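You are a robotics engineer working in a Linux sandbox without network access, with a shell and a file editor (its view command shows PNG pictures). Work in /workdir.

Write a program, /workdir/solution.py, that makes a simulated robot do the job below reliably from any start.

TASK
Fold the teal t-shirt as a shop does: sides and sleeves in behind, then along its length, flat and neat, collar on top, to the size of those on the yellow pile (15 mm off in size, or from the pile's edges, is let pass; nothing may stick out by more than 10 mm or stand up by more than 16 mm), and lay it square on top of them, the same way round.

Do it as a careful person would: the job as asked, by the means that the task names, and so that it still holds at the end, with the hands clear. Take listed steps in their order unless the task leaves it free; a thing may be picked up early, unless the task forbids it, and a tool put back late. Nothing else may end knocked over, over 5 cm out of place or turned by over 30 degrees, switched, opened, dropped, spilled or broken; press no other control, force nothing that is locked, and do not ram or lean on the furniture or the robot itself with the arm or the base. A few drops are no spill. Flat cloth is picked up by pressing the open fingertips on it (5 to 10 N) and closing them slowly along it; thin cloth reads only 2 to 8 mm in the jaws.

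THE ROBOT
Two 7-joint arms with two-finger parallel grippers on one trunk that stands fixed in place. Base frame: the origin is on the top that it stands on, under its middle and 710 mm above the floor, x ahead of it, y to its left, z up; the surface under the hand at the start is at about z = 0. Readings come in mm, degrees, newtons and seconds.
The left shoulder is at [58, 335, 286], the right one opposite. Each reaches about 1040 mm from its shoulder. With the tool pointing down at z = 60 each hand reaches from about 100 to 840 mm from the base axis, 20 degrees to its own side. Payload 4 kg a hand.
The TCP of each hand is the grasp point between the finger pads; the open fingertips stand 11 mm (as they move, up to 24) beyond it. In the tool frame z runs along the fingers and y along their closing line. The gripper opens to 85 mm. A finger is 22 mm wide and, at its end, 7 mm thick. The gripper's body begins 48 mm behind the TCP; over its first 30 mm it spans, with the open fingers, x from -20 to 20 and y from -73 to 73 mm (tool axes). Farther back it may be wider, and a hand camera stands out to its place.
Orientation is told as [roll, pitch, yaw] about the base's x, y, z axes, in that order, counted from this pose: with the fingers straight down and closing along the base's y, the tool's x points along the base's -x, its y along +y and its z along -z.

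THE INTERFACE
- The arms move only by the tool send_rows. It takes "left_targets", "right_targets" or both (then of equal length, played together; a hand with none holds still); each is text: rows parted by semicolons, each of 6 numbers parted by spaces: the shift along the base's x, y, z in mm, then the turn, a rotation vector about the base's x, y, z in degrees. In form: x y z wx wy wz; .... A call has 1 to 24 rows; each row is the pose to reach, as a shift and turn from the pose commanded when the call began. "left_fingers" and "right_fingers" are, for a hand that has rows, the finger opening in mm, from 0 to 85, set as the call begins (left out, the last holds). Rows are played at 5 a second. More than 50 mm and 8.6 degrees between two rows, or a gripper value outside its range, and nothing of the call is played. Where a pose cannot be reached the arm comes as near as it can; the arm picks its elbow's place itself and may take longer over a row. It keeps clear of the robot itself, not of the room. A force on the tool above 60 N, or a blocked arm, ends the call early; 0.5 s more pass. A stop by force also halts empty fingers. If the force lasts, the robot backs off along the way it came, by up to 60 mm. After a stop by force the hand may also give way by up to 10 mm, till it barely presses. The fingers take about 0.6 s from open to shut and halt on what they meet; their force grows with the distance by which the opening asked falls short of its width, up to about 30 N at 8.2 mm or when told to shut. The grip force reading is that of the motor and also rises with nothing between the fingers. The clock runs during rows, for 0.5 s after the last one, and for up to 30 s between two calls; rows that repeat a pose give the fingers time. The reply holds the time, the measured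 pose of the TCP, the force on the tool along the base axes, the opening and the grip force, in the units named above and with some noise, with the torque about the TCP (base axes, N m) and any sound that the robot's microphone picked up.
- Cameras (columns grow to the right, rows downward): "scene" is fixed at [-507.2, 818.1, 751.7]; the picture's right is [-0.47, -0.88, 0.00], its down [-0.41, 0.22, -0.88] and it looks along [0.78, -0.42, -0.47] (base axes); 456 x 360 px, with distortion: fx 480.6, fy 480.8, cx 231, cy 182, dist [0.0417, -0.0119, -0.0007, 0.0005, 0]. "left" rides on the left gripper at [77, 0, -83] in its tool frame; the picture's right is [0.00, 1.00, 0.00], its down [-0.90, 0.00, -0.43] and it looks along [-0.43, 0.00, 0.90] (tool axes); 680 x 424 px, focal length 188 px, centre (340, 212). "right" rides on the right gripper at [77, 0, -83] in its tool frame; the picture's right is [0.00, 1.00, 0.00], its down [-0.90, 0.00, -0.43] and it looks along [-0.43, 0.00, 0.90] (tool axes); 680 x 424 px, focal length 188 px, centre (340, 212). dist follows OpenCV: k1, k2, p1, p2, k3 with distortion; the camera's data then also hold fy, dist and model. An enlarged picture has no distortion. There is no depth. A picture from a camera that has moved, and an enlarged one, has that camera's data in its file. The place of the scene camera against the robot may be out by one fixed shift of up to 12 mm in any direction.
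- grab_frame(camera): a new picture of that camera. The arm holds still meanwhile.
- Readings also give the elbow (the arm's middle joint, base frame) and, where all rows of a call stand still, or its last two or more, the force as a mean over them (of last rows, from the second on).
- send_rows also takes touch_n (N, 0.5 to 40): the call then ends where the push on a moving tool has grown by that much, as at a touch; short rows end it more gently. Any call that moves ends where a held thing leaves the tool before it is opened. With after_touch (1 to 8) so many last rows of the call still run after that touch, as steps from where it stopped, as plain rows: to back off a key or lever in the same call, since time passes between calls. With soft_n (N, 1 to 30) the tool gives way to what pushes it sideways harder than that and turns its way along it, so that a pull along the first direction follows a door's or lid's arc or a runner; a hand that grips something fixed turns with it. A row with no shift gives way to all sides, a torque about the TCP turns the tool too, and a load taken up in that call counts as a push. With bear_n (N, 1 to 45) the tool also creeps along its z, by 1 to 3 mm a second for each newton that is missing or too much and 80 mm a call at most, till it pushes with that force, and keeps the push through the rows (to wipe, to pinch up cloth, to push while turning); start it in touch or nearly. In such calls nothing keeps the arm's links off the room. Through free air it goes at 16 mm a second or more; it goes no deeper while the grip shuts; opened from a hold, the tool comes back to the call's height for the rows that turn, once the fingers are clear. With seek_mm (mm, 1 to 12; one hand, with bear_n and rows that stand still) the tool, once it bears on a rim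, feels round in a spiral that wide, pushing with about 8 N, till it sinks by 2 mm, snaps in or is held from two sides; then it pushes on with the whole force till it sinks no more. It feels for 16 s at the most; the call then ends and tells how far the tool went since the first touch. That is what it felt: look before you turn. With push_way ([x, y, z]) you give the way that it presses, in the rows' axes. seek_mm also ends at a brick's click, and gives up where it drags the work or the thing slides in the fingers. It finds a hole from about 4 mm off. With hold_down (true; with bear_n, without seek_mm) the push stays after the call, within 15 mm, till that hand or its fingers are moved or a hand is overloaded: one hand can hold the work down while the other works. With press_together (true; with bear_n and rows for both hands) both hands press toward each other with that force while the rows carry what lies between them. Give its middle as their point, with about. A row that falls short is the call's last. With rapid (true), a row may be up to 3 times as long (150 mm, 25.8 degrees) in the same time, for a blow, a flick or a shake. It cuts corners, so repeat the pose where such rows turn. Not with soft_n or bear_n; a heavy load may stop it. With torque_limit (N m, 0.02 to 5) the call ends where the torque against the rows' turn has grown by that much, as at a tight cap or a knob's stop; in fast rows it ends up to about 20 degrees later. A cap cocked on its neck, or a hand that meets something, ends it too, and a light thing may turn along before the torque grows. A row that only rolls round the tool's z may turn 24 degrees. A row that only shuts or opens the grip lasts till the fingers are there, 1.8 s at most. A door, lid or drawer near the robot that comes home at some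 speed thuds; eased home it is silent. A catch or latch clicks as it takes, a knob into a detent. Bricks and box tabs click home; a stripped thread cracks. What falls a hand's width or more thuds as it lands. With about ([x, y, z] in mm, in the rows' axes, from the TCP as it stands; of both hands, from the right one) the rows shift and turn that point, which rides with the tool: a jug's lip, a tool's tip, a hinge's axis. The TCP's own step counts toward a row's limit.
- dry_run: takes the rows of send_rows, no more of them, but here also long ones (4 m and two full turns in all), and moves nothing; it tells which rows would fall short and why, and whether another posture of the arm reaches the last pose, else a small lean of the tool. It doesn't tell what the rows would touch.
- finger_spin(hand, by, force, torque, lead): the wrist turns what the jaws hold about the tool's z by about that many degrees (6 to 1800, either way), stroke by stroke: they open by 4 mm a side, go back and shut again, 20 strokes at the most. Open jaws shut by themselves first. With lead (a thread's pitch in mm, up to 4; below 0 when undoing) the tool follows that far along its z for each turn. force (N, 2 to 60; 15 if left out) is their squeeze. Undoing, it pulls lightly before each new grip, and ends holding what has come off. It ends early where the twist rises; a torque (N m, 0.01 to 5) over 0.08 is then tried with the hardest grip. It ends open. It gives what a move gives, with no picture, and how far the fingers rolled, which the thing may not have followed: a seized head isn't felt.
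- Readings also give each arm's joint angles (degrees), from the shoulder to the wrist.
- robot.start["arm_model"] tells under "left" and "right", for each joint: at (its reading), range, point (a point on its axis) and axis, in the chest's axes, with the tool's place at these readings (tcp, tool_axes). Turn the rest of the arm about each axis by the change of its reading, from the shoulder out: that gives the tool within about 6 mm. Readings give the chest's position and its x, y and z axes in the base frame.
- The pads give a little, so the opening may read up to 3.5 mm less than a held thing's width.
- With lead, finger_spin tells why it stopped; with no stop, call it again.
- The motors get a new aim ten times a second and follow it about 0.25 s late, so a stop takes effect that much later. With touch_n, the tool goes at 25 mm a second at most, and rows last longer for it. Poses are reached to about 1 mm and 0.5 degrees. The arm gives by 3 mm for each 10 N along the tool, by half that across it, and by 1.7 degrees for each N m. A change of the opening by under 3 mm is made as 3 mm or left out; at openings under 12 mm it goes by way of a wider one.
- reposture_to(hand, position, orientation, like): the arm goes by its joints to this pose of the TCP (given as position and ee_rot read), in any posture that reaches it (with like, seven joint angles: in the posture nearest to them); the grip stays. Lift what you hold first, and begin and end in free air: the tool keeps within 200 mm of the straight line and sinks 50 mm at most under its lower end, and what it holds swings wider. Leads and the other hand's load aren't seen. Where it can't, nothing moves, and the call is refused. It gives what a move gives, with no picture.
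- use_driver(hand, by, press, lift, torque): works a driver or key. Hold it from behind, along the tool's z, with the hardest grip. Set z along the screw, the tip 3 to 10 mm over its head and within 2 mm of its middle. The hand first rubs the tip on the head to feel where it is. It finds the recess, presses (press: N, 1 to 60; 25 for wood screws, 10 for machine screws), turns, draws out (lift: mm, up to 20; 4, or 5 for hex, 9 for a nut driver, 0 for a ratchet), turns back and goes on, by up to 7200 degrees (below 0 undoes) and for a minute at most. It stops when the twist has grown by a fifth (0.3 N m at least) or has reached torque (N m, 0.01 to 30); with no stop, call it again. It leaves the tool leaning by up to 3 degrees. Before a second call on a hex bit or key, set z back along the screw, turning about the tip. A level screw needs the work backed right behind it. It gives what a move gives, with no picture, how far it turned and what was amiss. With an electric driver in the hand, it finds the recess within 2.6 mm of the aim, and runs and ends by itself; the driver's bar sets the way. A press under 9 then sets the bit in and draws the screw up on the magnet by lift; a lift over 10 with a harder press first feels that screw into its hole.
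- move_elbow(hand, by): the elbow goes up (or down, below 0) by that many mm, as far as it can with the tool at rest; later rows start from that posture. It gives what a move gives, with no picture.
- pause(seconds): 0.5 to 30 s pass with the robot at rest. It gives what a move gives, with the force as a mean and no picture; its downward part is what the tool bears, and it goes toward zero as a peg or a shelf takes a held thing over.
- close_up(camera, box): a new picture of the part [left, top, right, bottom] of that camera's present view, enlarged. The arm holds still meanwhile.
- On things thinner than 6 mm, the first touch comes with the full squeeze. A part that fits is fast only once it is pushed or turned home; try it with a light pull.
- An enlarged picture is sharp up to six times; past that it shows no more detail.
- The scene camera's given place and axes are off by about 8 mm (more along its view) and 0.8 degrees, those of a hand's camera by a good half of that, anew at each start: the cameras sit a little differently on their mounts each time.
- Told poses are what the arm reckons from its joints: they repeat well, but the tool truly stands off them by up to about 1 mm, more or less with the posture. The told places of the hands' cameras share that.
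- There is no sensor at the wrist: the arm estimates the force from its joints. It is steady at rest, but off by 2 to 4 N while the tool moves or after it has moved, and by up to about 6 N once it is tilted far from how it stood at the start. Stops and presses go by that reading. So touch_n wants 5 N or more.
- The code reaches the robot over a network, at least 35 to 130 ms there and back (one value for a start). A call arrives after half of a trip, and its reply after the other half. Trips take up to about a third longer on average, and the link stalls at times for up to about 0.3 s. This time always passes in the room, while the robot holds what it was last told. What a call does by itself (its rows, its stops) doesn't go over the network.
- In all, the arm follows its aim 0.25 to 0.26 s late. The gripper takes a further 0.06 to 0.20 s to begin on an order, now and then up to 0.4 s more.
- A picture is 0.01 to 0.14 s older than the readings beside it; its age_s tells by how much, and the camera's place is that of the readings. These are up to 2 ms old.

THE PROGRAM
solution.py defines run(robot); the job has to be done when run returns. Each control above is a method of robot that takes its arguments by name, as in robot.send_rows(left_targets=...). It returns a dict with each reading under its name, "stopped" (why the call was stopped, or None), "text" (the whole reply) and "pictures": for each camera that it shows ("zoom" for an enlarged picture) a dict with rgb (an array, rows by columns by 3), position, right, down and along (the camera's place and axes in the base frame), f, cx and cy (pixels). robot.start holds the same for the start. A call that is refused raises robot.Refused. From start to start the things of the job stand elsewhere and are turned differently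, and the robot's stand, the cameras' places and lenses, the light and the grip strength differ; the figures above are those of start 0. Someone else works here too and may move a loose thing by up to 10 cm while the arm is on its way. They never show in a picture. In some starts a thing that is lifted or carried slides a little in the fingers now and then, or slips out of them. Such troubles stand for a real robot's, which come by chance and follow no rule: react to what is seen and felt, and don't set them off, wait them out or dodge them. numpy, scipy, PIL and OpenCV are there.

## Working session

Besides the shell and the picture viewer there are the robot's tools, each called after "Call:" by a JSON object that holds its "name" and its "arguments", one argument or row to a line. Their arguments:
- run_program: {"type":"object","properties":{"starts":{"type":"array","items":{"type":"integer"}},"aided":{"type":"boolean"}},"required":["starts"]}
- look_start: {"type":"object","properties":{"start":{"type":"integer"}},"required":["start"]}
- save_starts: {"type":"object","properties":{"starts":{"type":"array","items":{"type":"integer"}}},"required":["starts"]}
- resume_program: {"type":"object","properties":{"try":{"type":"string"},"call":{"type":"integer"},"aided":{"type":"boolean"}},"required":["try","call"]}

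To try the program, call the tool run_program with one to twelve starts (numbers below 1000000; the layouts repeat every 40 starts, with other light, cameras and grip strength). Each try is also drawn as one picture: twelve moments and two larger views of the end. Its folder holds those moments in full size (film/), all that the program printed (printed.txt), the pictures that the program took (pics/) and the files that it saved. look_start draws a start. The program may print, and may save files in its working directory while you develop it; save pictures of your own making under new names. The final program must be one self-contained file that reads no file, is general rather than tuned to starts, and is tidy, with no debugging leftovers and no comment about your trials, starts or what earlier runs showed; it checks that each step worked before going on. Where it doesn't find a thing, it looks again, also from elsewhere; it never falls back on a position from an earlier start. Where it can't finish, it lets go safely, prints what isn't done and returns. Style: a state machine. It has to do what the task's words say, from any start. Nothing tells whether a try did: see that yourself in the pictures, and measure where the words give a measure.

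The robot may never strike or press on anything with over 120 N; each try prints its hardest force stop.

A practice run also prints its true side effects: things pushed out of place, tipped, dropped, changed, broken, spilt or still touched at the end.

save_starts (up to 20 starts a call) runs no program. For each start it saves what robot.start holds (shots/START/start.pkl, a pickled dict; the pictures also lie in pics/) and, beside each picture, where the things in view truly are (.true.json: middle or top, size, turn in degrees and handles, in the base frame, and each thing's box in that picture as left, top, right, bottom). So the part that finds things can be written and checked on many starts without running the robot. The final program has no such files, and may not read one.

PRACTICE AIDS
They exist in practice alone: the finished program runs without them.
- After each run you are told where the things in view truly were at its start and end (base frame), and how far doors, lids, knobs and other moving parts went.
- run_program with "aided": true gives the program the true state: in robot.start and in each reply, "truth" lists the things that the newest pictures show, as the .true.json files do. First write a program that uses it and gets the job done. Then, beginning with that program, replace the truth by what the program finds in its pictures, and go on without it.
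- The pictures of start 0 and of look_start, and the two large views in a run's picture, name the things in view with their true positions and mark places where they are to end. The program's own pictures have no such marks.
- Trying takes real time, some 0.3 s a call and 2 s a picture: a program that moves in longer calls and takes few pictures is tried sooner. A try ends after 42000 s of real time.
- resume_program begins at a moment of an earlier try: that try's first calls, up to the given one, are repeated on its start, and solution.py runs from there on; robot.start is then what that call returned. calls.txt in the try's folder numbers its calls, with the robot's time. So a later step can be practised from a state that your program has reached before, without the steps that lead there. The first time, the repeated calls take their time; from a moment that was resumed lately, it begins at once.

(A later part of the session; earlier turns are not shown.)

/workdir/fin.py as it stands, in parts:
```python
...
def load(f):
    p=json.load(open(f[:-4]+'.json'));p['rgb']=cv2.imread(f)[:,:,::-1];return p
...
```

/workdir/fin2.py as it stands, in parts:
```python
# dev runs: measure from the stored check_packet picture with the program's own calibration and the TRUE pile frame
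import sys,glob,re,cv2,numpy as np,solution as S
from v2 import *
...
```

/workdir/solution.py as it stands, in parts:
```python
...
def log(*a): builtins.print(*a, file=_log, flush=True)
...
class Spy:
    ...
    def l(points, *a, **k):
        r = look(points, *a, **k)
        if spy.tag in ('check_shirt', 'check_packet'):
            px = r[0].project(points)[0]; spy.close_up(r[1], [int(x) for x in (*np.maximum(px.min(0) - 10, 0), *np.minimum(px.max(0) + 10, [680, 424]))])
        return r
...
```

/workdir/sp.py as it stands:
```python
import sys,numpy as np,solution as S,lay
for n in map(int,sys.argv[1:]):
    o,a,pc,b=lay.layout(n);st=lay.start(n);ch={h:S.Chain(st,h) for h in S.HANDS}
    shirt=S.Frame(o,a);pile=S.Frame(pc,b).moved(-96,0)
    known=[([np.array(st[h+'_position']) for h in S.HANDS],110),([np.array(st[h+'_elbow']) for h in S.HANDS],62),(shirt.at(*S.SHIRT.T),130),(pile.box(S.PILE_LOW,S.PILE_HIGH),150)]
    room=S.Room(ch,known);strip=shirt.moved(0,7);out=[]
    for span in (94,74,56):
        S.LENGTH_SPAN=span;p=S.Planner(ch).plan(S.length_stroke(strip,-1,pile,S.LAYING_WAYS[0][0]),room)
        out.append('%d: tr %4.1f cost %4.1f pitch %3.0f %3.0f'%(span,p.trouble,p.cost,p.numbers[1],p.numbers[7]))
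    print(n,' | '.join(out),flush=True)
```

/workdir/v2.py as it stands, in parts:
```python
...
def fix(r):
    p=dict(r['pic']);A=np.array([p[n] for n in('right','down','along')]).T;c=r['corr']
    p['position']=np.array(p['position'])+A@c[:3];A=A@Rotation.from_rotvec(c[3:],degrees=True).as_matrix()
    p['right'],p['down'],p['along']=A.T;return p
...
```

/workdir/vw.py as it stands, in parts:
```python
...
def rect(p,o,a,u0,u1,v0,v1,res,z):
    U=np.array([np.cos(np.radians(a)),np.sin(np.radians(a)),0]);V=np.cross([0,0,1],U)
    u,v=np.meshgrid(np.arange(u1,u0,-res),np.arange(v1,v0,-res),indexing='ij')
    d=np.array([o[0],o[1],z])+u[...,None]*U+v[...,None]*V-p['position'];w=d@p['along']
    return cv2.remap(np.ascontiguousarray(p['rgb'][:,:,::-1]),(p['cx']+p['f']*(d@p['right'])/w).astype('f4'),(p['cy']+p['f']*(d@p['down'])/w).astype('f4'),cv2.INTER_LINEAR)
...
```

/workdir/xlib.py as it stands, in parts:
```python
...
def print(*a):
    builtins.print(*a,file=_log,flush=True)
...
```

View /workdir/tmp/m.png

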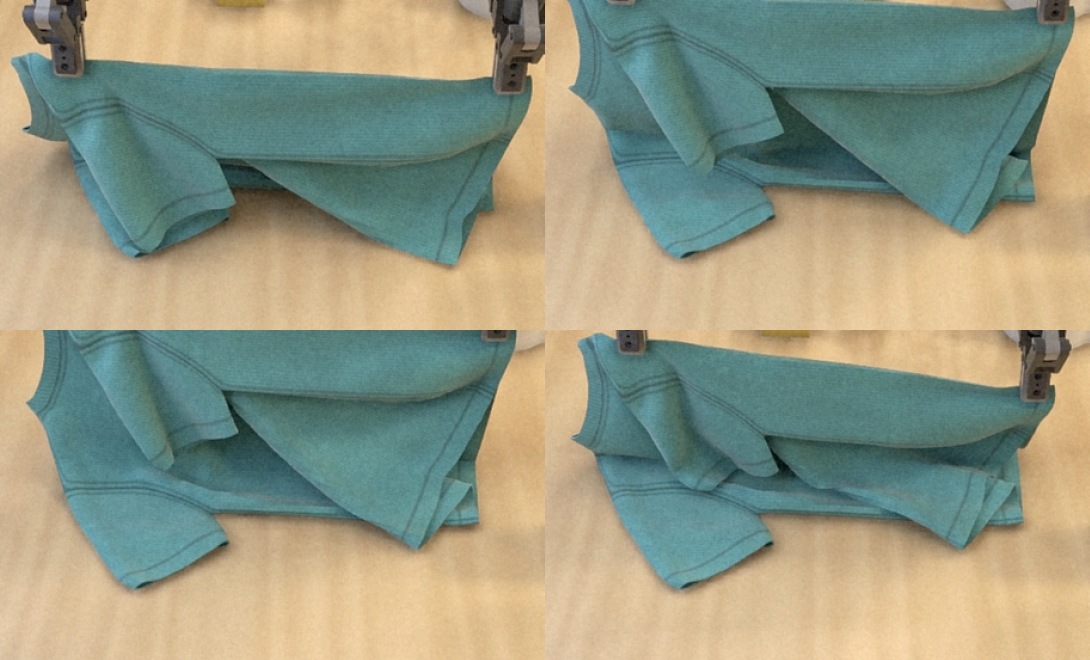

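```bash
cd /workdir; cp tmp/solution_clean.py solution.py; cp solution.py sol.py; sed -i 's/solution as S/sol as S/' fin.py fin2.py wid.py sp.py pilev.py; python - <<'EOF'
from v2 import *
ims=[]
for d in ('040_start2081','041_start2081','042_start1100','043_start1100'):
    d='runs/'+d
    Z=load(d,'check_shirtz');M=load(d,'measure_pile');o,h=M[-1]['shirt']
    ims.append(rect(fix(Z[-1]),o,h,-30,420,-125,125,1.2,9));print(d,[l.strip() for l in open(d+'/log.txt') if 'edge_line' in l or l.startswith('END')])
cv2.imwrite('tmp/m.png',np.hstack(ims))
EOF
```

```text
runs/040_start2081 ['edge_line (-1, [-68.7, -76.3])', 'edge_line (1, [75.8, 72.8])', 'END 24.0 [[4, 12, 2], [6, -9, 2], [312, 65, 1], [291, -40, 5], [381, 3, 2]]']
runs/041_start2081 ['edge_line (-1, [-74.5, -76.7])', 'edge_line (1, [68.6, 72.6])', 'END 23.0 [[5, 11, 2], [9, -7, 2], [311, 61, 1], [305, -57, 5], [384, 4, 2]]']
runs/042_start1100 ['edge_line (-1, [-72.5, -76.8])', 'edge_line (1, [74.5, 76.4])', 'END 26.0 [[6, 19, 2], [11, -18, 1], [313, 60, 1], [302, -49, 4], [384, 3, 2]]']
runs/043_start1100 ['edge_line (-1, [-79.4, -78.7])', 'edge_line (1, [77.3, 78.3])', 'END 22.0 [[0, 20, 2], [9, -20, 1], [307, 53, 1], [303, -58, 6], [379, 7, 2]]']
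```

View /workdir/tmp/m.png

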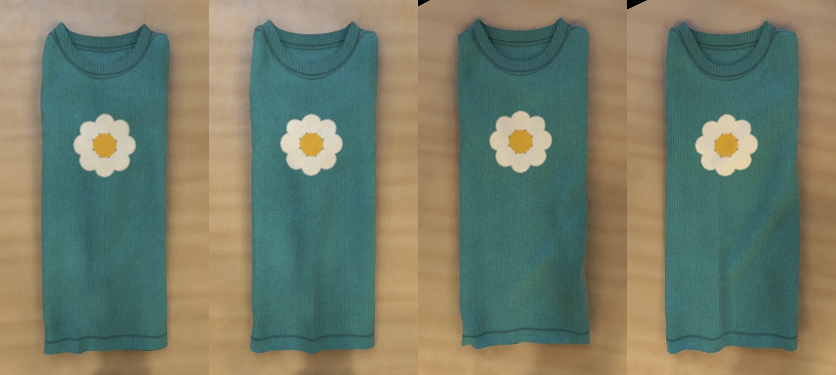

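```bash
cd /workdir; ls; cat build.sh; wc -l src/*; cat src/f_folds.py
```

```text
__pycache__
an.py
an2.py
an3.py
an4.py
an5.py
big.py
build.sh
e1.py
e2.py
e3.py
e4.py
e5.py
e6.py
ed.py
ev.py
exps
fin.py
fin2.py
hm.py
hm4.py
hue.py
jw.py
kin.py
lay.py
log.txt
lv.py
mall.sh
mk.sh
mock0.py
mock1.py
mock2.py
mont.py
msum.py
om.py
ortho.py
ov.py
pics
pilev.py
pm.py
pv.py
q.py
q2.py
rep.py
rep2.py
ring.py
rolls.py
rp.py
runs
sc.py
sel.py
shots
sol.py
solution.py
sp.py
src
src_011
src_016
src_020
src_021
src_026
src_028
src_035
src_036
st.py
start0
su.py
sv.py
t.py
tips.py
tmp
tp.py
tp2.py
tq.py
tr.py
ts.py
tv.py
v2.py
vw.py
wid.py
x1.py
x2.py
x3.py
xlib.py
#!/bin/bash
# build.sh LAST...  -> solution.py
cd /workdir/src; cat a_geometry.py b_arms.py c_plan.py d_rig.py e_see.py e_eyes.py f_folds.py "$@" > ../solution.py
   93 src/a_geometry.py
  106 src/b_arms.py
  128 src/c_plan.py
  189 src/d_rig.py
   96 src/dev1.py
   11 src/dev2.py
   71 src/dev3.py
    4 src/dev4.py
   62 src/dev5.py
   67 src/dev6.py
    5 src/dev7.py
    6 src/dev8.py
   40 src/dev9.py
   80 src/devbase.py
   71 src/e_eyes.py
  196 src/e_see.py
   86 src/f_folds.py
  385 src/g_job.py
 1696 total


# ---------------------------------------------------------------- the strokes

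HOVER = 125.0
HEM_GRIP, SHOULDER_GRIP = 22.0, 345.0
# Where the side folds are pinched, from the middle line, at the hem and at the shoulder.
# The strip is narrower than the pile, because it spreads again while it hangs from the hands.
FIRST_LINE, SECOND_LINE = np.array([69.5, 71.0]), np.array([78.0, 77.5])
# The grips' way in the second side fold: (outward shift, height at the shoulder, height at the hem).
# They rise in an arc about the first crease, which so stays on the table.
SECOND_WAY = [(-12, 25, 25), (-12, 80, 80), (-44, 140, 140), (-92, 174, 168), (-140, 168, 146),
              (-120, 132, 100), (-50, 72, 42), (23, 14, 10), (37, 5, 5)]
# The length fold is pinched this far from the hem, through the side flaps, so that they stay shut.
LENGTH_LINE, LENGTH_SPAN = 199.5, 94.0
# The side that is folded first spreads more, so the grips and the laying are turned and shifted away from it.
GRIP_TURN, LAYING_TURN, LAYING_SHIFT = 0.7, 1.5, 1.0
# The jaws' opening and the push for a pinch, and how thick the cloth lies there.
SIDE_PINCH, LENGTH_PINCH = (30, 7, 5), (70, 10, 9)
# Ways of the grips over the pile, as (distance from its crease edge, height), each with its price.
# The best begins well beyond the collar edge: both halves are drawn up over it and come to lie taut.
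LAYING_END = [(152, 98), (97, 59), (46, 23), (32, 14)]
LAYING_WAYS = [([(249, 196), (245, 157), (204, 128), *LAYING_END], 0.0),
               ([(230, 196), (228, 160), (200, 131), *LAYING_END], 2.5),
               ([(217, 196), (217, 162), (196, 133), *LAYING_END], 6.0),
               ([(205, 196), (205, 166), (190, 138), *LAYING_END], 16.0)]
# Where the open fingertips pat the folded shirt flat, their opening and their push.
PATS, PAT_OPENING, PAT_FORCE = [(22, 19), (22, -19), (72, -19), (72, 19), (122, 19), (122, -19)], 78, 10


def first_way(drag):
    """The grips' way in the first side fold, which draws the shirt along by about `drag`."""
    return [(-12, 25, 25), (min(-12, drag - 140), 155, 155), (drag - 212, 196, 192), (drag - 198, 162, 158),
            (drag - 105, 52, 48), (drag - 12, 8, 8), (drag, 5, 5)]


def side_stroke(shirt, side, line, way):
    """Pinch the shirt along a line on one side of its middle and lay that side under."""
    taper = bearing((SHOULDER_GRIP - HEM_GRIP, side * (line[1] - line[0])))
    crease = shirt.moved((HEM_GRIP + SHOULDER_GRIP) / 2, side * line.mean(), 90 + 90 * side + taper)
    top = int(np.argmax([point[1] for point in way]))
    stages = np.interp(range(len(way)), [-1, top, top + 1, len(way) - 1], [0, 1, 2, 3])
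    keys = [(crease, HOVER, 0, 0), (crease, 0, 0, 0)]
    keys += [(crease.moved(0, -out), (shoulder + hem) / 2, side * (hem - shoulder), stage)
             for (out, shoulder, hem), stage in zip(way, stages)]
    return Stroke(SHOULDER_GRIP - HEM_GRIP, [*keys, (keys[-1][0], HOVER, 0, 3)])


def length_stroke(strip, first_side, pile, way):
    """Pinch the strip across its middle, carry it over the pile and lay its hem half under."""
    crease = strip.moved(LENGTH_LINE, 0, first_side * GRIP_TURN - 90)
    place = pile.moved(0, -first_side * LAYING_SHIFT, -first_side * LAYING_TURN)
    heights = [height for _, height in way]
    stages = np.interp(heights, [heights[-1], heights[0]], [3, 2])
    laying = [(place.moved(u, 0, -90), PILE_TOP + height, 0, stage) for (u, height), stage in zip(way, stages)]
    keys = [(crease, HOVER, 0, 0), (crease, 0, 0, 0), (crease.moved(0, 8), 28, 0, 0.1),
            (crease.moved(0, 25), laying[0][1], 0, 1), *laying, (laying[-1][0], PILE_TOP + 90, 0, 3)]
    return Stroke(LENGTH_SPAN, keys, swing=4, relief=0.3)


def pat_stroke(pile):
    """Come down on each spot of the folded shirt and rise again."""
    keys = [(pile.moved(*spot), PILE_TOP + z, 0, 0) for spot in PATS for z in (48, 14, 48)]
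    above = [(key[0], PILE_TOP + HOVER, 0, 0) for key in (keys[0], keys[-1])]
    return Stroke(0, [above[0], *keys, above[1]], reach=OPEN_REACH)


def push_stroke(pile, direction, distance):
    """Push the pile at its foot with both open fingertips, along one of its axes."""
    depth = (PILE_HIGH - PILE_LOW)[direction // 90 % 2] / 2
    contact = pile.moved(PILE_MIDDLE, 0, direction).moved(-depth - FINGER_WIDTH / 2, 0)
    keys = [(-28, HOVER), (-28, 5), (distance, 5), (distance - 25, 8), (distance - 30, HOVER)]
    return Stroke(0, [(contact.moved(u, 0), z, 0, 0) for u, z in keys], pitch=-20, reach=OPEN_REACH)


def pushed(pile, direction, distance):
    return pile.moved(*(turn(UP, direction) @ X_AXIS * distance)[:2])


def is_free(pile, strip, room):
    """Whether the pile would stand clear of the shirt, the post and the arms' feet, inside the work's room."""
    box = joined(*[[(PILE_LOW[0], PILE_HIGH[1]), PILE_HIGH]] * 2)
    feet = np.array([POST[0, 0], *room.feet])
    corners = pile.box(PILE_LOW, PILE_HIGH)
    return (distances(pile.local(feet), box).min() > 70 and distances(strip.local(corners), STRIP).min() > 25
            and distances(pile.local(strip.at(*STRIP.T)), box).min() > 25 and room.depth(corners).min() > 50)
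```

```bash
cd /workdir; cat src/g_job.py; cat src/dev8.py; cat src/devbase.py
```

```text
# ---------------------------------------------------------------- the job

TABLE = Frame((0, 0), 0), (-450, -750), (1000, 1000)
# Spots of the table to look at for a thing that the first pictures do not show.
SURVEY = [(400, 0), (330, 420), (330, -420), (120, 600), (120, -600), (-60, 170), (-60, -170), (650, 250),
          (650, -250)]
MOST_SETBACKS = 8
EASY_COST, SLIDE_PRICE = 8.0, 3.0
EDGE_TOLERANCE, HOME_TOLERANCE = 15.0, 30.0


class Job:
    """The state machine: each state is a method that returns the next one."""

    def __init__(self, robot):
        self.rig = Rig(robot)
        self.eyes, self.planner = Eyes(self.rig), Planner(self.rig.chains)
        self.views = [self.eyes.read(*item) for item in robot.start["pictures"].items()]
        self.known = {"hands": ([self.rig.pose(hand)[0] for hand in HANDS], 110),
                      "elbows": ([np.array(robot.start[hand + "_elbow"]) for hand in HANDS], 62)}
        self.shirt = self.pile = self.pile_home = self.plan = self.slide = self.doubted = None
        self.lookers, self.side, self.folds = HANDS, 1, 0
        self.may_slide, self.laid = True, False
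        self.after_setback, self.outcome = self.find_shirt, "Not done: the teal shirt is not folded."

    def run(self):
        state, setbacks = self.find_shirt, 0
        while state:
            try:
                state = state()
            except Setback as setback:
                print(f"{state.__name__}: {setback}")
                setbacks += 1
                self.let_go_safely()
                if setbacks < MOST_SETBACKS:
                    state = self.after_setback
                else:
                    state = self.return_pile if setbacks < MOST_SETBACKS + 2 else None
        if self.pile_home:
            print("Not done: the yellow pile is not back in its place.")
        print(self.outcome)

    @property
    def room(self):
        return Room(self.rig.chains, self.known.values())

    @property
    def forms(self):
        """The shirt's outline after no, one and two side folds."""
        return [SHIRT, HALF_FOLDED[self.side], STRIP]

    # ---- finding things

    def look(self, points, hands=HANDS, unlike=(), favour=40):
        hand, yaw = self.eyes.face(points, self.room, hands, unlike, favour)
        self.views.append(self.eyes.take(hand))
        return self.views[-1], hand, yaw

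    def search(self, colour, shape, z):
        """Find a shape in the pictures so far, or else in new ones from elsewhere."""
        sheet, spots = Sheet(*TABLE, z, 6), list(SURVEY)
        while True:
            frame, share, _ = best_match(evidence(self.views, sheet, colour), sheet, shape)
            if share > 0.6:
                return frame
            if not spots:
                self.views = []
                raise Setback(f"the {colour.name} cloth is not in sight")
            if share > 0.15:
                spots.sort(key=lambda spot: np.linalg.norm(frame.origin[:2] - spot))
            self.look(Frame(spots.pop(0), 0).box((-130, -130), (130, 130), z), favour=8)

    def find_shirt(self):
        self.shirt = self.search(TEAL, SHIRT, 3)
        self.known["shirt"] = self.shirt.at(*SHIRT.T), 120
        return self.measure_shirt

    def measure_shirt(self):
        """Two looks from opposite sides give the flat shirt's place and the camera's seat on its mount."""
        sightings, hands, yaws = [], self.lookers, []
        for _ in range(2):
            view, hand, yaw = self.look(self.shirt.at(*surround(SHIRT, 15), 3), hands, yaws)
            outline, _ = trace(view, Sheet(self.shirt, (-130, -370), (530, 370), 3, 1.5), TEAL)
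            shirt, share = fit_shape(outline, self.shirt, SHIRT)
            if share < 0.45 or (sightings and shift_between(shirt, self.shirt, SHIRT) > 35):
                self.views = [view]
                raise Setback("the shirt is not where it was seen")
            sightings.append((view, outline))
            self.shirt, hands, yaws = shirt, [hand], [yaw]
        self.eyes.corrections[hand], self.shirt = calibrate(sightings, self.shirt)
        self.known["shirt"] = self.shirt.at(*SHIRT.T), 130
        return self.find_pile

    def find_pile(self):
        """Place the pile; the camera that sees it best is calibrated while the shirt still lies flat."""
        self.pile = self.pile or self.search(YELLOW, PILE, PILE_RIM)
        hand = self.locate_pile(favour=8)
        if hand not in self.eyes.corrections:
            self.lookers = [hand]
            return self.measure_shirt
        self.after_setback = self.check_shirt
        return self.fold_first_side

    def locate_pile(self, favour=40):
        """Measure the top shirt of the pile, following it if it has been moved; tells which hand looked."""
        for attempt in range(4):
            middle = self.pile.moved(PILE_MIDDLE, 0)
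            self.known[f"pile {len(self.known)}"] = self.pile.box(PILE_LOW, PILE_HIGH), 150
            view, hand, _ = self.look(middle.box((-125, -125), (125, 125), PILE_TOP), favour=favour)
            outline, seen = trace(view, Sheet(middle, (-260, -260), (260, 260), PILE_RIM, 1.5), YELLOW)
            if len(outline) > 30:
                self.pile, share = fit_pile(outline, middle.heading)
                if share > 0.7 and seen > 0.7 and np.linalg.norm(middle.local(self.pile.at(PILE_MIDDLE, 0))) < 30:
                    return hand
            if attempt or len(outline) <= 30:
                self.views = [view]
                self.pile = self.search(YELLOW, PILE, PILE_RIM)
        raise Setback("the yellow pile cannot be made out")

    def new_place(self, frame, shape, colour, z):
        """Where a shape has been moved to, as both hands see it from where they are; None if it lies at `frame`."""
        sheet, parts = Sheet(frame, shape.min(0) - 130, shape.max(0) + 130, z, 2), []
        for view in map(self.eyes.take, HANDS):
            points, _ = trace(view, sheet, colour)
            parts.append(points[np.linalg.norm(points - view.eye, axis=1) < 2 * (view.eye[2] - z)])
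        outline = np.vstack(parts)
        if len(outline) < 50:
            return None
        found, _ = fit_shape(outline, frame, shape)
        before, after = (np.mean(np.abs(distances(place.local(outline), shape)) > 14) for place in (frame, found))
        moved = before > 0.5 or (before - after > 0.14 and shift_between(found, frame, shape) > 18)
        return found if moved else None

    def check_shirt(self):
        """Look at the shirt, tell how far it is folded, and go on from there."""
        yaws = []
        for _ in range(3):
            view, _, yaw = self.look(self.shirt.at(*surround(self.forms[self.folds], 35), 8), unlike=yaws)
            outline, seen = trace(view, Sheet(self.shirt, (-200, -420), (600, 420), 3 + 3 * self.folds, 1.5), TEAL)
            if len(outline) < 30:
                self.views = [view]
                self.shirt = self.search(TEAL, self.forms[self.folds], 6)
                continue
            sheet = Sheet(self.shirt, (-200, -420), (600, 420), 6, 5)
            votes = evidence([view], sheet, TEAL)
            matches = [best_match(votes, sheet, form, range(-40, 41, 4)) for form in self.forms]
            self.folds = int(np.argmax([overlap for _, _, overlap in matches]))
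            frame, _, overlap = matches[self.folds]
            self.shirt, _ = fit_shape(outline, frame, self.forms[self.folds])
            self.known[f"shirt {self.folds}"] = self.shirt.at(*self.forms[self.folds].T), 110
            if seen > 0.85:
                break
            yaws.append(yaw)
        if seen < 0.5:
            raise Setback("the shirt cannot be made out")
        if overlap < 0.7:
            raise Setback("the shirt lies in a heap")
        if self.folds == 0:
            return self.fold_first_side
        if self.folds == 1:
            open_half = outline[self.side * self.shirt.local(outline)[:, 1] < 20]
            self.shirt, _ = fit_shape(open_half, self.shirt, SHIRT)
            return self.fold_second_side
        offset, slope = np.mean([edge_line(self.shirt.local(outline), side, 20, 350) for side in (-1, 1)], 0)
        self.shirt = self.shirt.moved(0, offset, bearing((1, slope)))
        return self.measure_pile

    def measure_pile(self):
        self.locate_pile()
        return self.fold_onto_pile

    # ---- handling the cloth

    def reach(self, plan):
        """Bring the hands to where a plan begins."""
        if plan.trouble > MOST_TROUBLE:
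            raise Setback("the work is out of the arms' reach")
        goals = {hand: track[0] for hand, track in plan.joints.items()}
        if len(goals) == 1:
            (hand, track), = plan.joints.items()
            goals.update(self.rig.aside(hand, self.rig.chains[hand].limbs(track)[0], self.room))
        self.rig.travel(*self.rig.route(goals, self.room))
        self.plan = plan

    def grip(self, plan, opening, force, thickness):
        """Pinch the cloth with both hands, if it still lies where it was seen."""
        rig, shape = self.rig, self.forms[self.folds]
        self.reach(plan)
        down = {hand: poses[-1] for hand, poses in plan.between(0, 1).items()}
        rig.play({hand: [(position + 50 * UP, axes)] for hand, (position, axes) in down.items()}, opening)
        seen_twice = self.doubted and shift_between(self.doubted, self.shirt, shape) < 10
        if not seen_twice and self.new_place(self.shirt, shape, TEAL, 3 + 3 * self.folds):
            self.doubted = self.shirt
            raise Setback("the shirt has been moved")
        for attempt in range(3):
            empty = [hand for hand in HANDS if hand not in rig.holding]
            if attempt:
                rig.shift(empty, 12 * UP, opening)
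                rig.set_fingers(empty, opening + 7 * attempt)
            rig.play({hand: [(down[hand][0] + thickness * UP, down[hand][1])] for hand in empty})
            rig.pinch(empty, min(force + 2 * attempt, 10))
            if len(rig.holding) == 2:
                return rig.play(plan.between(1, 2), step=30)
        raise Setback("the fingers do not catch the cloth")

    def let_go(self, opening):
        self.rig.set_fingers(self.plan.poses, opening)
        self.rig.draw_back(self.plan.poses)
        self.rig.play({hand: poses[-1:] for hand, poses in self.plan.poses.items()})
        self.plan = None

    def let_go_safely(self):
        """Go back along a stroke that was broken off, put the cloth down and lift the hands clear."""
        rig, plan, self.plan = self.rig, self.plan, None
        if not plan:
            return
        hands, lifted = list(plan.poses), plan.stroke.key_rows[2]
        row = int(np.argmin(sum(np.linalg.norm([pose[0] - rig.aim[hand][0] for pose in poses], axis=1)
                                for hand, poses in plan.poses.items())))
        back = {hand: poses[lifted:row][::-1] for hand, poses in plan.poses.items()}
        steps = [lambda: rig.play(back, step=30)] if rig.holding and row > lifted else []
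        steps += [lambda: rig.set_fingers(hands, min(85, 32 + max(map(rig.opening, hands)))),
                  lambda: rig.draw_back(hands),
                  lambda: rig.shift(hands, UP * max(20, 170 - min(rig.aim[hand][0][2] for hand in hands)))]
        for step in steps:
            try:
                step()
            except Setback as setback:
                print(f"while letting go: {setback}")

    # ---- folding

    def fold_side(self, plan):
        self.grip(plan, *SIDE_PINCH)
        self.rig.play(plan.between(2, -2), step=30)
        self.let_go(24)
        self.folds += 1

    def fold_first_side(self):
        """Choose the side, and how far to draw the shirt, so that both side folds are within reach."""
        options = []
        away = -int(np.sign(self.shirt.local(self.pile.origin)[1]))
        for side, drag in ((away, 37), (away, 100), (away, 150), (-away, 37)):
            after = self.shirt.moved(0, side * (drag + 8))
            plans = [self.planner.plan(stroke, self.room) for stroke in (
                side_stroke(self.shirt, side, FIRST_LINE, first_way(drag)),
                side_stroke(after, -side, SECOND_LINE, SECOND_WAY))]
            options.append((plans[0].cost + plans[1].cost + drag / 60, side, after, plans[0]))
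            if min(option[0] for option in options) < 2.5 + drag / 60:
                break
        _, self.side, after, plan = min(options, key=lambda option: option[0])
        self.fold_side(plan)
        self.shirt = after
        return self.check_shirt

    def fold_second_side(self):
        self.fold_side(self.planner.plan(side_stroke(self.shirt, -self.side, SECOND_LINE, SECOND_WAY), self.room))
        self.shirt = self.shirt.moved(0, -self.side * 52)
        return self.check_shirt

    def plan_laying(self):
        """The cost, the plan and the way of the best laying that is within reach."""
        options = []
        for way, price in LAYING_WAYS:
            plan = self.planner.plan(length_stroke(self.shirt, self.side, self.pile, way), self.room)
            options.append((plan.cost + price, plan, way))
            if plan.trouble < 0.5:
                break
        return min(options, key=lambda option: option[0])

    def fold_onto_pile(self):
        """Lift the strip at the length fold, carry it over the pile and lay it down there."""
        cost, plan, way = self.plan_laying()
        if cost > EASY_COST and self.may_slide:
            self.may_slide, self.slide = False, self.best_slide(cost - SLIDE_PRICE)
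            if self.slide:
                return self.slide_pile
        self.grip(plan, *LENGTH_PINCH)
        self.rig.play(plan.between(2, 4), step=30)
        pile = self.new_place(self.pile, PILE, YELLOW, PILE_RIM)
        if pile:
            self.pile, stroke = pile, length_stroke(self.shirt, self.side, pile, way)
            self.plan = plan = Plan(self.planner, stroke, plan.style, plan.numbers, self.room)
            self.rig.play({hand: poses[-1:] for hand, poses in plan.between(3, 4).items()}, step=15)
        self.rig.play(plan.between(4, -2), step=30)
        self.laid, self.after_setback = True, self.check_packet
        self.outcome = "Not done: the shirt is laid down, but has not been seen lying on the pile."
        self.let_go(30)
        return self.pat_flat

    def pat_flat(self):
        plan = self.planner.plan(pat_stroke(self.pile), self.room)
        self.reach(plan)
        for key in range(0, 3 * len(PATS), 3):
            self.rig.play(plan.between(key, key + 1), PAT_OPENING)
            self.rig.play(plan.between(key + 1, key + 2))
            self.rig.press(plan.poses, PAT_FORCE)
            self.rig.play(plan.between(key + 2, key + 3), 85)
        self.rig.play(plan.between(-2, -1))
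        self.plan = None
        return self.check_packet

    def packet_overhang(self):
        """How far the folded shirt reaches beyond the pile's low and high edges, along u and v."""
        yaws = []
        for _ in range(3):
            view, _, yaw = self.look(self.pile.box(PILE_LOW - 28, PILE_HIGH + 28, PACKET_TOP), unlike=yaws)
            outline, seen = trace(view, Sheet(self.pile, (-150, -250), (350, 250), PACKET_TOP, 1), TEAL)
            if seen > 0.6:
                points = self.pile.local(outline)[:, :2]
                return np.array([PILE_LOW - points.min(0), points.max(0) - PILE_HIGH])
            yaws.append(yaw)
        raise Setback("the folded shirt is not seen on the pile")

    def check_packet(self):
        """Measure the folded shirt's edges and size against the pile's."""
        overhang = self.packet_overhang()
        error = np.abs([*overhang, overhang.sum(0)]).max()
        if error < EDGE_TOLERANCE:
            self.outcome = f"The teal shirt lies folded on the yellow pile, within {error:.0f} mm of its outline."
        else:
            self.outcome = f"Not done: the folded shirt is {error:.0f} mm off the pile's outline."
        return self.return_pile

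    # ---- bringing the pile within reach of both hands

    def push(self, plan):
        self.rig.set_fingers(plan.poses, 85)
        self.rig.play(plan.between(0, 2), step=25, touch_n=25)
        self.rig.play(plan.between(2, -1))
        self.plan = None

    def best_slide(self, limit):
        """The push, with the pile's new place, that makes the laying easiest, if any costs less than `limit`."""
        best = None
        for direction, distance in itertools.product((0, 90, 180, 270), (90, 150)):
            pile = pushed(self.pile, direction, distance)
            if not is_free(pile, self.shirt, self.room):
                continue
            plans = [self.planner.plan(stroke, self.room) for stroke in (
                push_stroke(self.pile, direction, distance),
                length_stroke(self.shirt, self.side, pile, LAYING_WAYS[0][0]),
                push_stroke(pile, (direction + 180) % 360, distance))]
            cost = sum(plan.cost for plan in plans)
            if cost < limit:
                best, limit = (plans[0], pile), cost
        return best

    def slide_pile(self):
        plan, pile = self.slide
        self.reach(plan)
        self.pile_home = self.pile
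        self.push(plan)
        self.pile = pile
        return self.measure_pile

    def return_pile(self):
        if not self.pile_home:
            return None
        self.after_setback = self.check_pile
        way = self.pile.local(self.pile_home.at(PILE_MIDDLE, 0)) - (PILE_MIDDLE, 0, 0)
        direction, distance = int(round(bearing(way) / 90)) % 4 * 90, np.abs(way).max()
        plan = self.planner.plan(push_stroke(self.pile, direction, distance), self.room)
        self.reach(plan)
        self.push(plan)
        self.pile = pushed(self.pile, direction, distance)
        return self.check_pile

    def check_pile(self):
        """See that the pile is back in its place; the folded shirt on top of it shows where it is."""
        self.after_setback = self.return_pile
        if self.laid:
            low, high = self.packet_overhang()
            self.pile = self.pile.moved(*(high - low) / 2)
        else:
            self.locate_pile()
        if shift_between(self.pile, self.pile_home, PILE) > HOME_TOLERANCE:
            raise Setback("the pile is not back in its place")
        self.pile_home = None


def run(robot):
    Job(robot).run()
LENGTH_SPAN = (56.0, 74.0)[VAR % 2]
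MOST_SETBACKS = 2
def run(robot):
    spy = Spy(robot); job = Job(spy); instrument(job, spy); log('VARIANT', LENGTH_SPAN)
    job.may_slide = False
    job.run()

import os, time, pickle, builtins, traceback
_log = open('log.txt', 'w')
def log(*a): builtins.print(*a, file=_log, flush=True)
START = int(os.getcwd().split('start')[-1]); VAR = START // 40
class Spy:
    def __init__(s, robot):
        s.r = robot; s.start = robot.start; s.Refused = robot.Refused; s.n = 0; s.tag = 'start'; s.t0 = time.time(); s.truth = {}; s.last = robot.start; s.note(robot.start)
    def note(s, r):
        for t in r.get('truth', []):
            if t['name'].startswith('teal'): s.truth['shirt'] = t
            if t['name'].startswith('folded'): s.truth['top' if t['centre'][2] > 20 else 'low'] = t
    def keep(s, r, cam, z=''):
        s.note(r); p = list(r['pictures'].values())[0]
        pickle.dump(dict(pic=p, truth=r.get('truth'), hand=cam, corr=s.job.eyes.corrections.get(cam, np.zeros(6)), pile=s.job.pile and (s.job.pile.origin, s.job.pile.heading), shirt=s.job.shirt and (s.job.shirt.origin, s.job.shirt.heading)), open('v%02d_%s%s.pkl' % (s.n, s.tag, z), 'wb')); s.n += 1
        t = s.truth.get('shirt')
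        if t and not z and any(x['name'].startswith('teal') for x in r.get('truth', [])): log('   T', {k: t[k] for k in ('centre', 'corners', 'top_z', 'own_corners', 'neck')})
        return r
    def grab_frame(s, camera): return s.keep(s.r.grab_frame(camera=camera), camera)
    def close_up(s, camera, box): return s.keep(s.r.close_up(camera=camera, box=box), camera, 'z')
    def show(s, what):
        l = s.last; log(what, 't=%.1f' % l['time'], 'real %.0f' % (time.time() - s.t0), l['stopped'] or '')
        for h in HANDS: log('    ', h, l[h + '_position'], l[h + '_ee_rot'], 'F', l[h + '_ft_force'], 'op', l[h + '_opening'], 'J', l[h + '_joint angles'])
    def send_rows(s, **k):
        s.last = s.r.send_rows(**k); s.show('shut' if k.get('left_fingers', k.get('right_fingers')) == 0 else 'rows'); return s.last
    def reposture_to(s, **k):
        try: s.last = s.r.reposture_to(**k)
        except s.Refused as e: log('REFUSED', e, k['hand'], np.round(k['position']), np.round(k['orientation']), np.round(k['like'])); raise
        s.show('post'); return s.last
    def pause(s, **k):
        s.last = s.r.pause(**k); s.show('PAUSE'); return s.last
def instrument(job, spy):
    spy.job = job
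    def wrap_state(name):
        f = getattr(job, name)
        def g(*a, **k):
            spy.tag = name; log('STATE', name)
            try: out = f(*a, **k)
            except Setback as e: log('SETBACK', name, e); raise
            log('  shirt', job.shirt and (job.shirt.origin[:2].round(1).tolist(), round(job.shirt.heading, 1)), 'pile', job.pile and (job.pile.origin[:2].round(1).tolist(), round(job.pile.heading, 1)))
            return out
        g.__name__ = name
        setattr(job, name, g)
    for name in dir(Job):
        if name.split('_')[0] in ('find', 'measure', 'fold', 'check', 'spread', 'lay', 'slide', 'pat', 'return', 'smooth', 'recover') and name not in ('fold_side',): wrap_state(name)
    plan = job.planner.plan
    def p(*a, **k):
        r = plan(*a, **k); log('plan', spy.tag, 'trouble %.1f cost %.1f' % (r.trouble, r.cost), r.style, r.numbers.round().astype(int).tolist()); return r
    job.planner.plan = p
    def watch(name, show, owner=None):
        f = getattr(owner, name) if owner else globals()[name]
        def g(*a, **k):
            r = f(*a, **k); m = show(a, r)
            if m is not None: log('  ' + name, m)
            return r
        setattr(owner, name, g) if owner else globals().__setitem__(name, g)
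    watch('best_match', lambda a, r: 'share %.2f overlap %.2f' % r[1:]); watch('fit_pile', lambda a, r: '%.2f' % r[1])
    watch('edge_line', lambda a, r: (a[1], (r @ [[1, 1], [22, 345]]).round(1).tolist()))
    watch('new_place', lambda a, r: (a[2].name, r and round(shift_between(r, a[0], a[1]), 1)), job)
    watch('route', lambda a, r: 'n %d trouble %.1f' % (len(r[0]), r[1]) if r[1] > 1 else None, job.rig)
    def tr(a, r):
        if spy.tag == 'check_packet' and len(r[0]):
            p = job.pile.local(r[0])[:, :2]; return 'seen %.2f packet %s' % (r[1], np.r_[PILE_LOW - p.min(0), p.max(0) - PILE_HIGH].round().astype(int).tolist())
        if not spy.tag.startswith('fold'): return 'seen %.2f' % r[1]
    watch('trace', tr)
    look = job.look
    def l(points, *a, **k):
        r = look(points, *a, **k)
        if spy.tag in ('check_shirt', 'check_packet'):
            px = r[0].project(points)[0]; spy.close_up(r[1], [int(x) for x in (*np.maximum(px.min(0) - 10, 0), *np.minimum(px.max(0) + 10, [680, 424]))])
        return r
    job.look = l
def stereo(job, tag='end'):
    spy = job.rig.robot; spy.tag = tag; pts = job.pile.box(PILE_LOW - 25, PILE_HIGH + 25, PILE_TOP + 15)
    try:
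        view, hand, _ = job.look(pts); home = job.rig.aim[hand]
        for k, d in enumerate(((0, 0), (-45, -25), (25, -60), (-10, 35))):
            if k: job.rig.play({hand: [(home[0] + [*d, 0], home[1])]}); view = job.eyes.take(hand)
            px = view.project(pts)[0]; spy.close_up(hand, [int(x) for x in (*np.maximum(px.min(0), 0), *np.minimum(px.max(0), [680, 424]))])
    except Setback as e: log('stereo', e)
```

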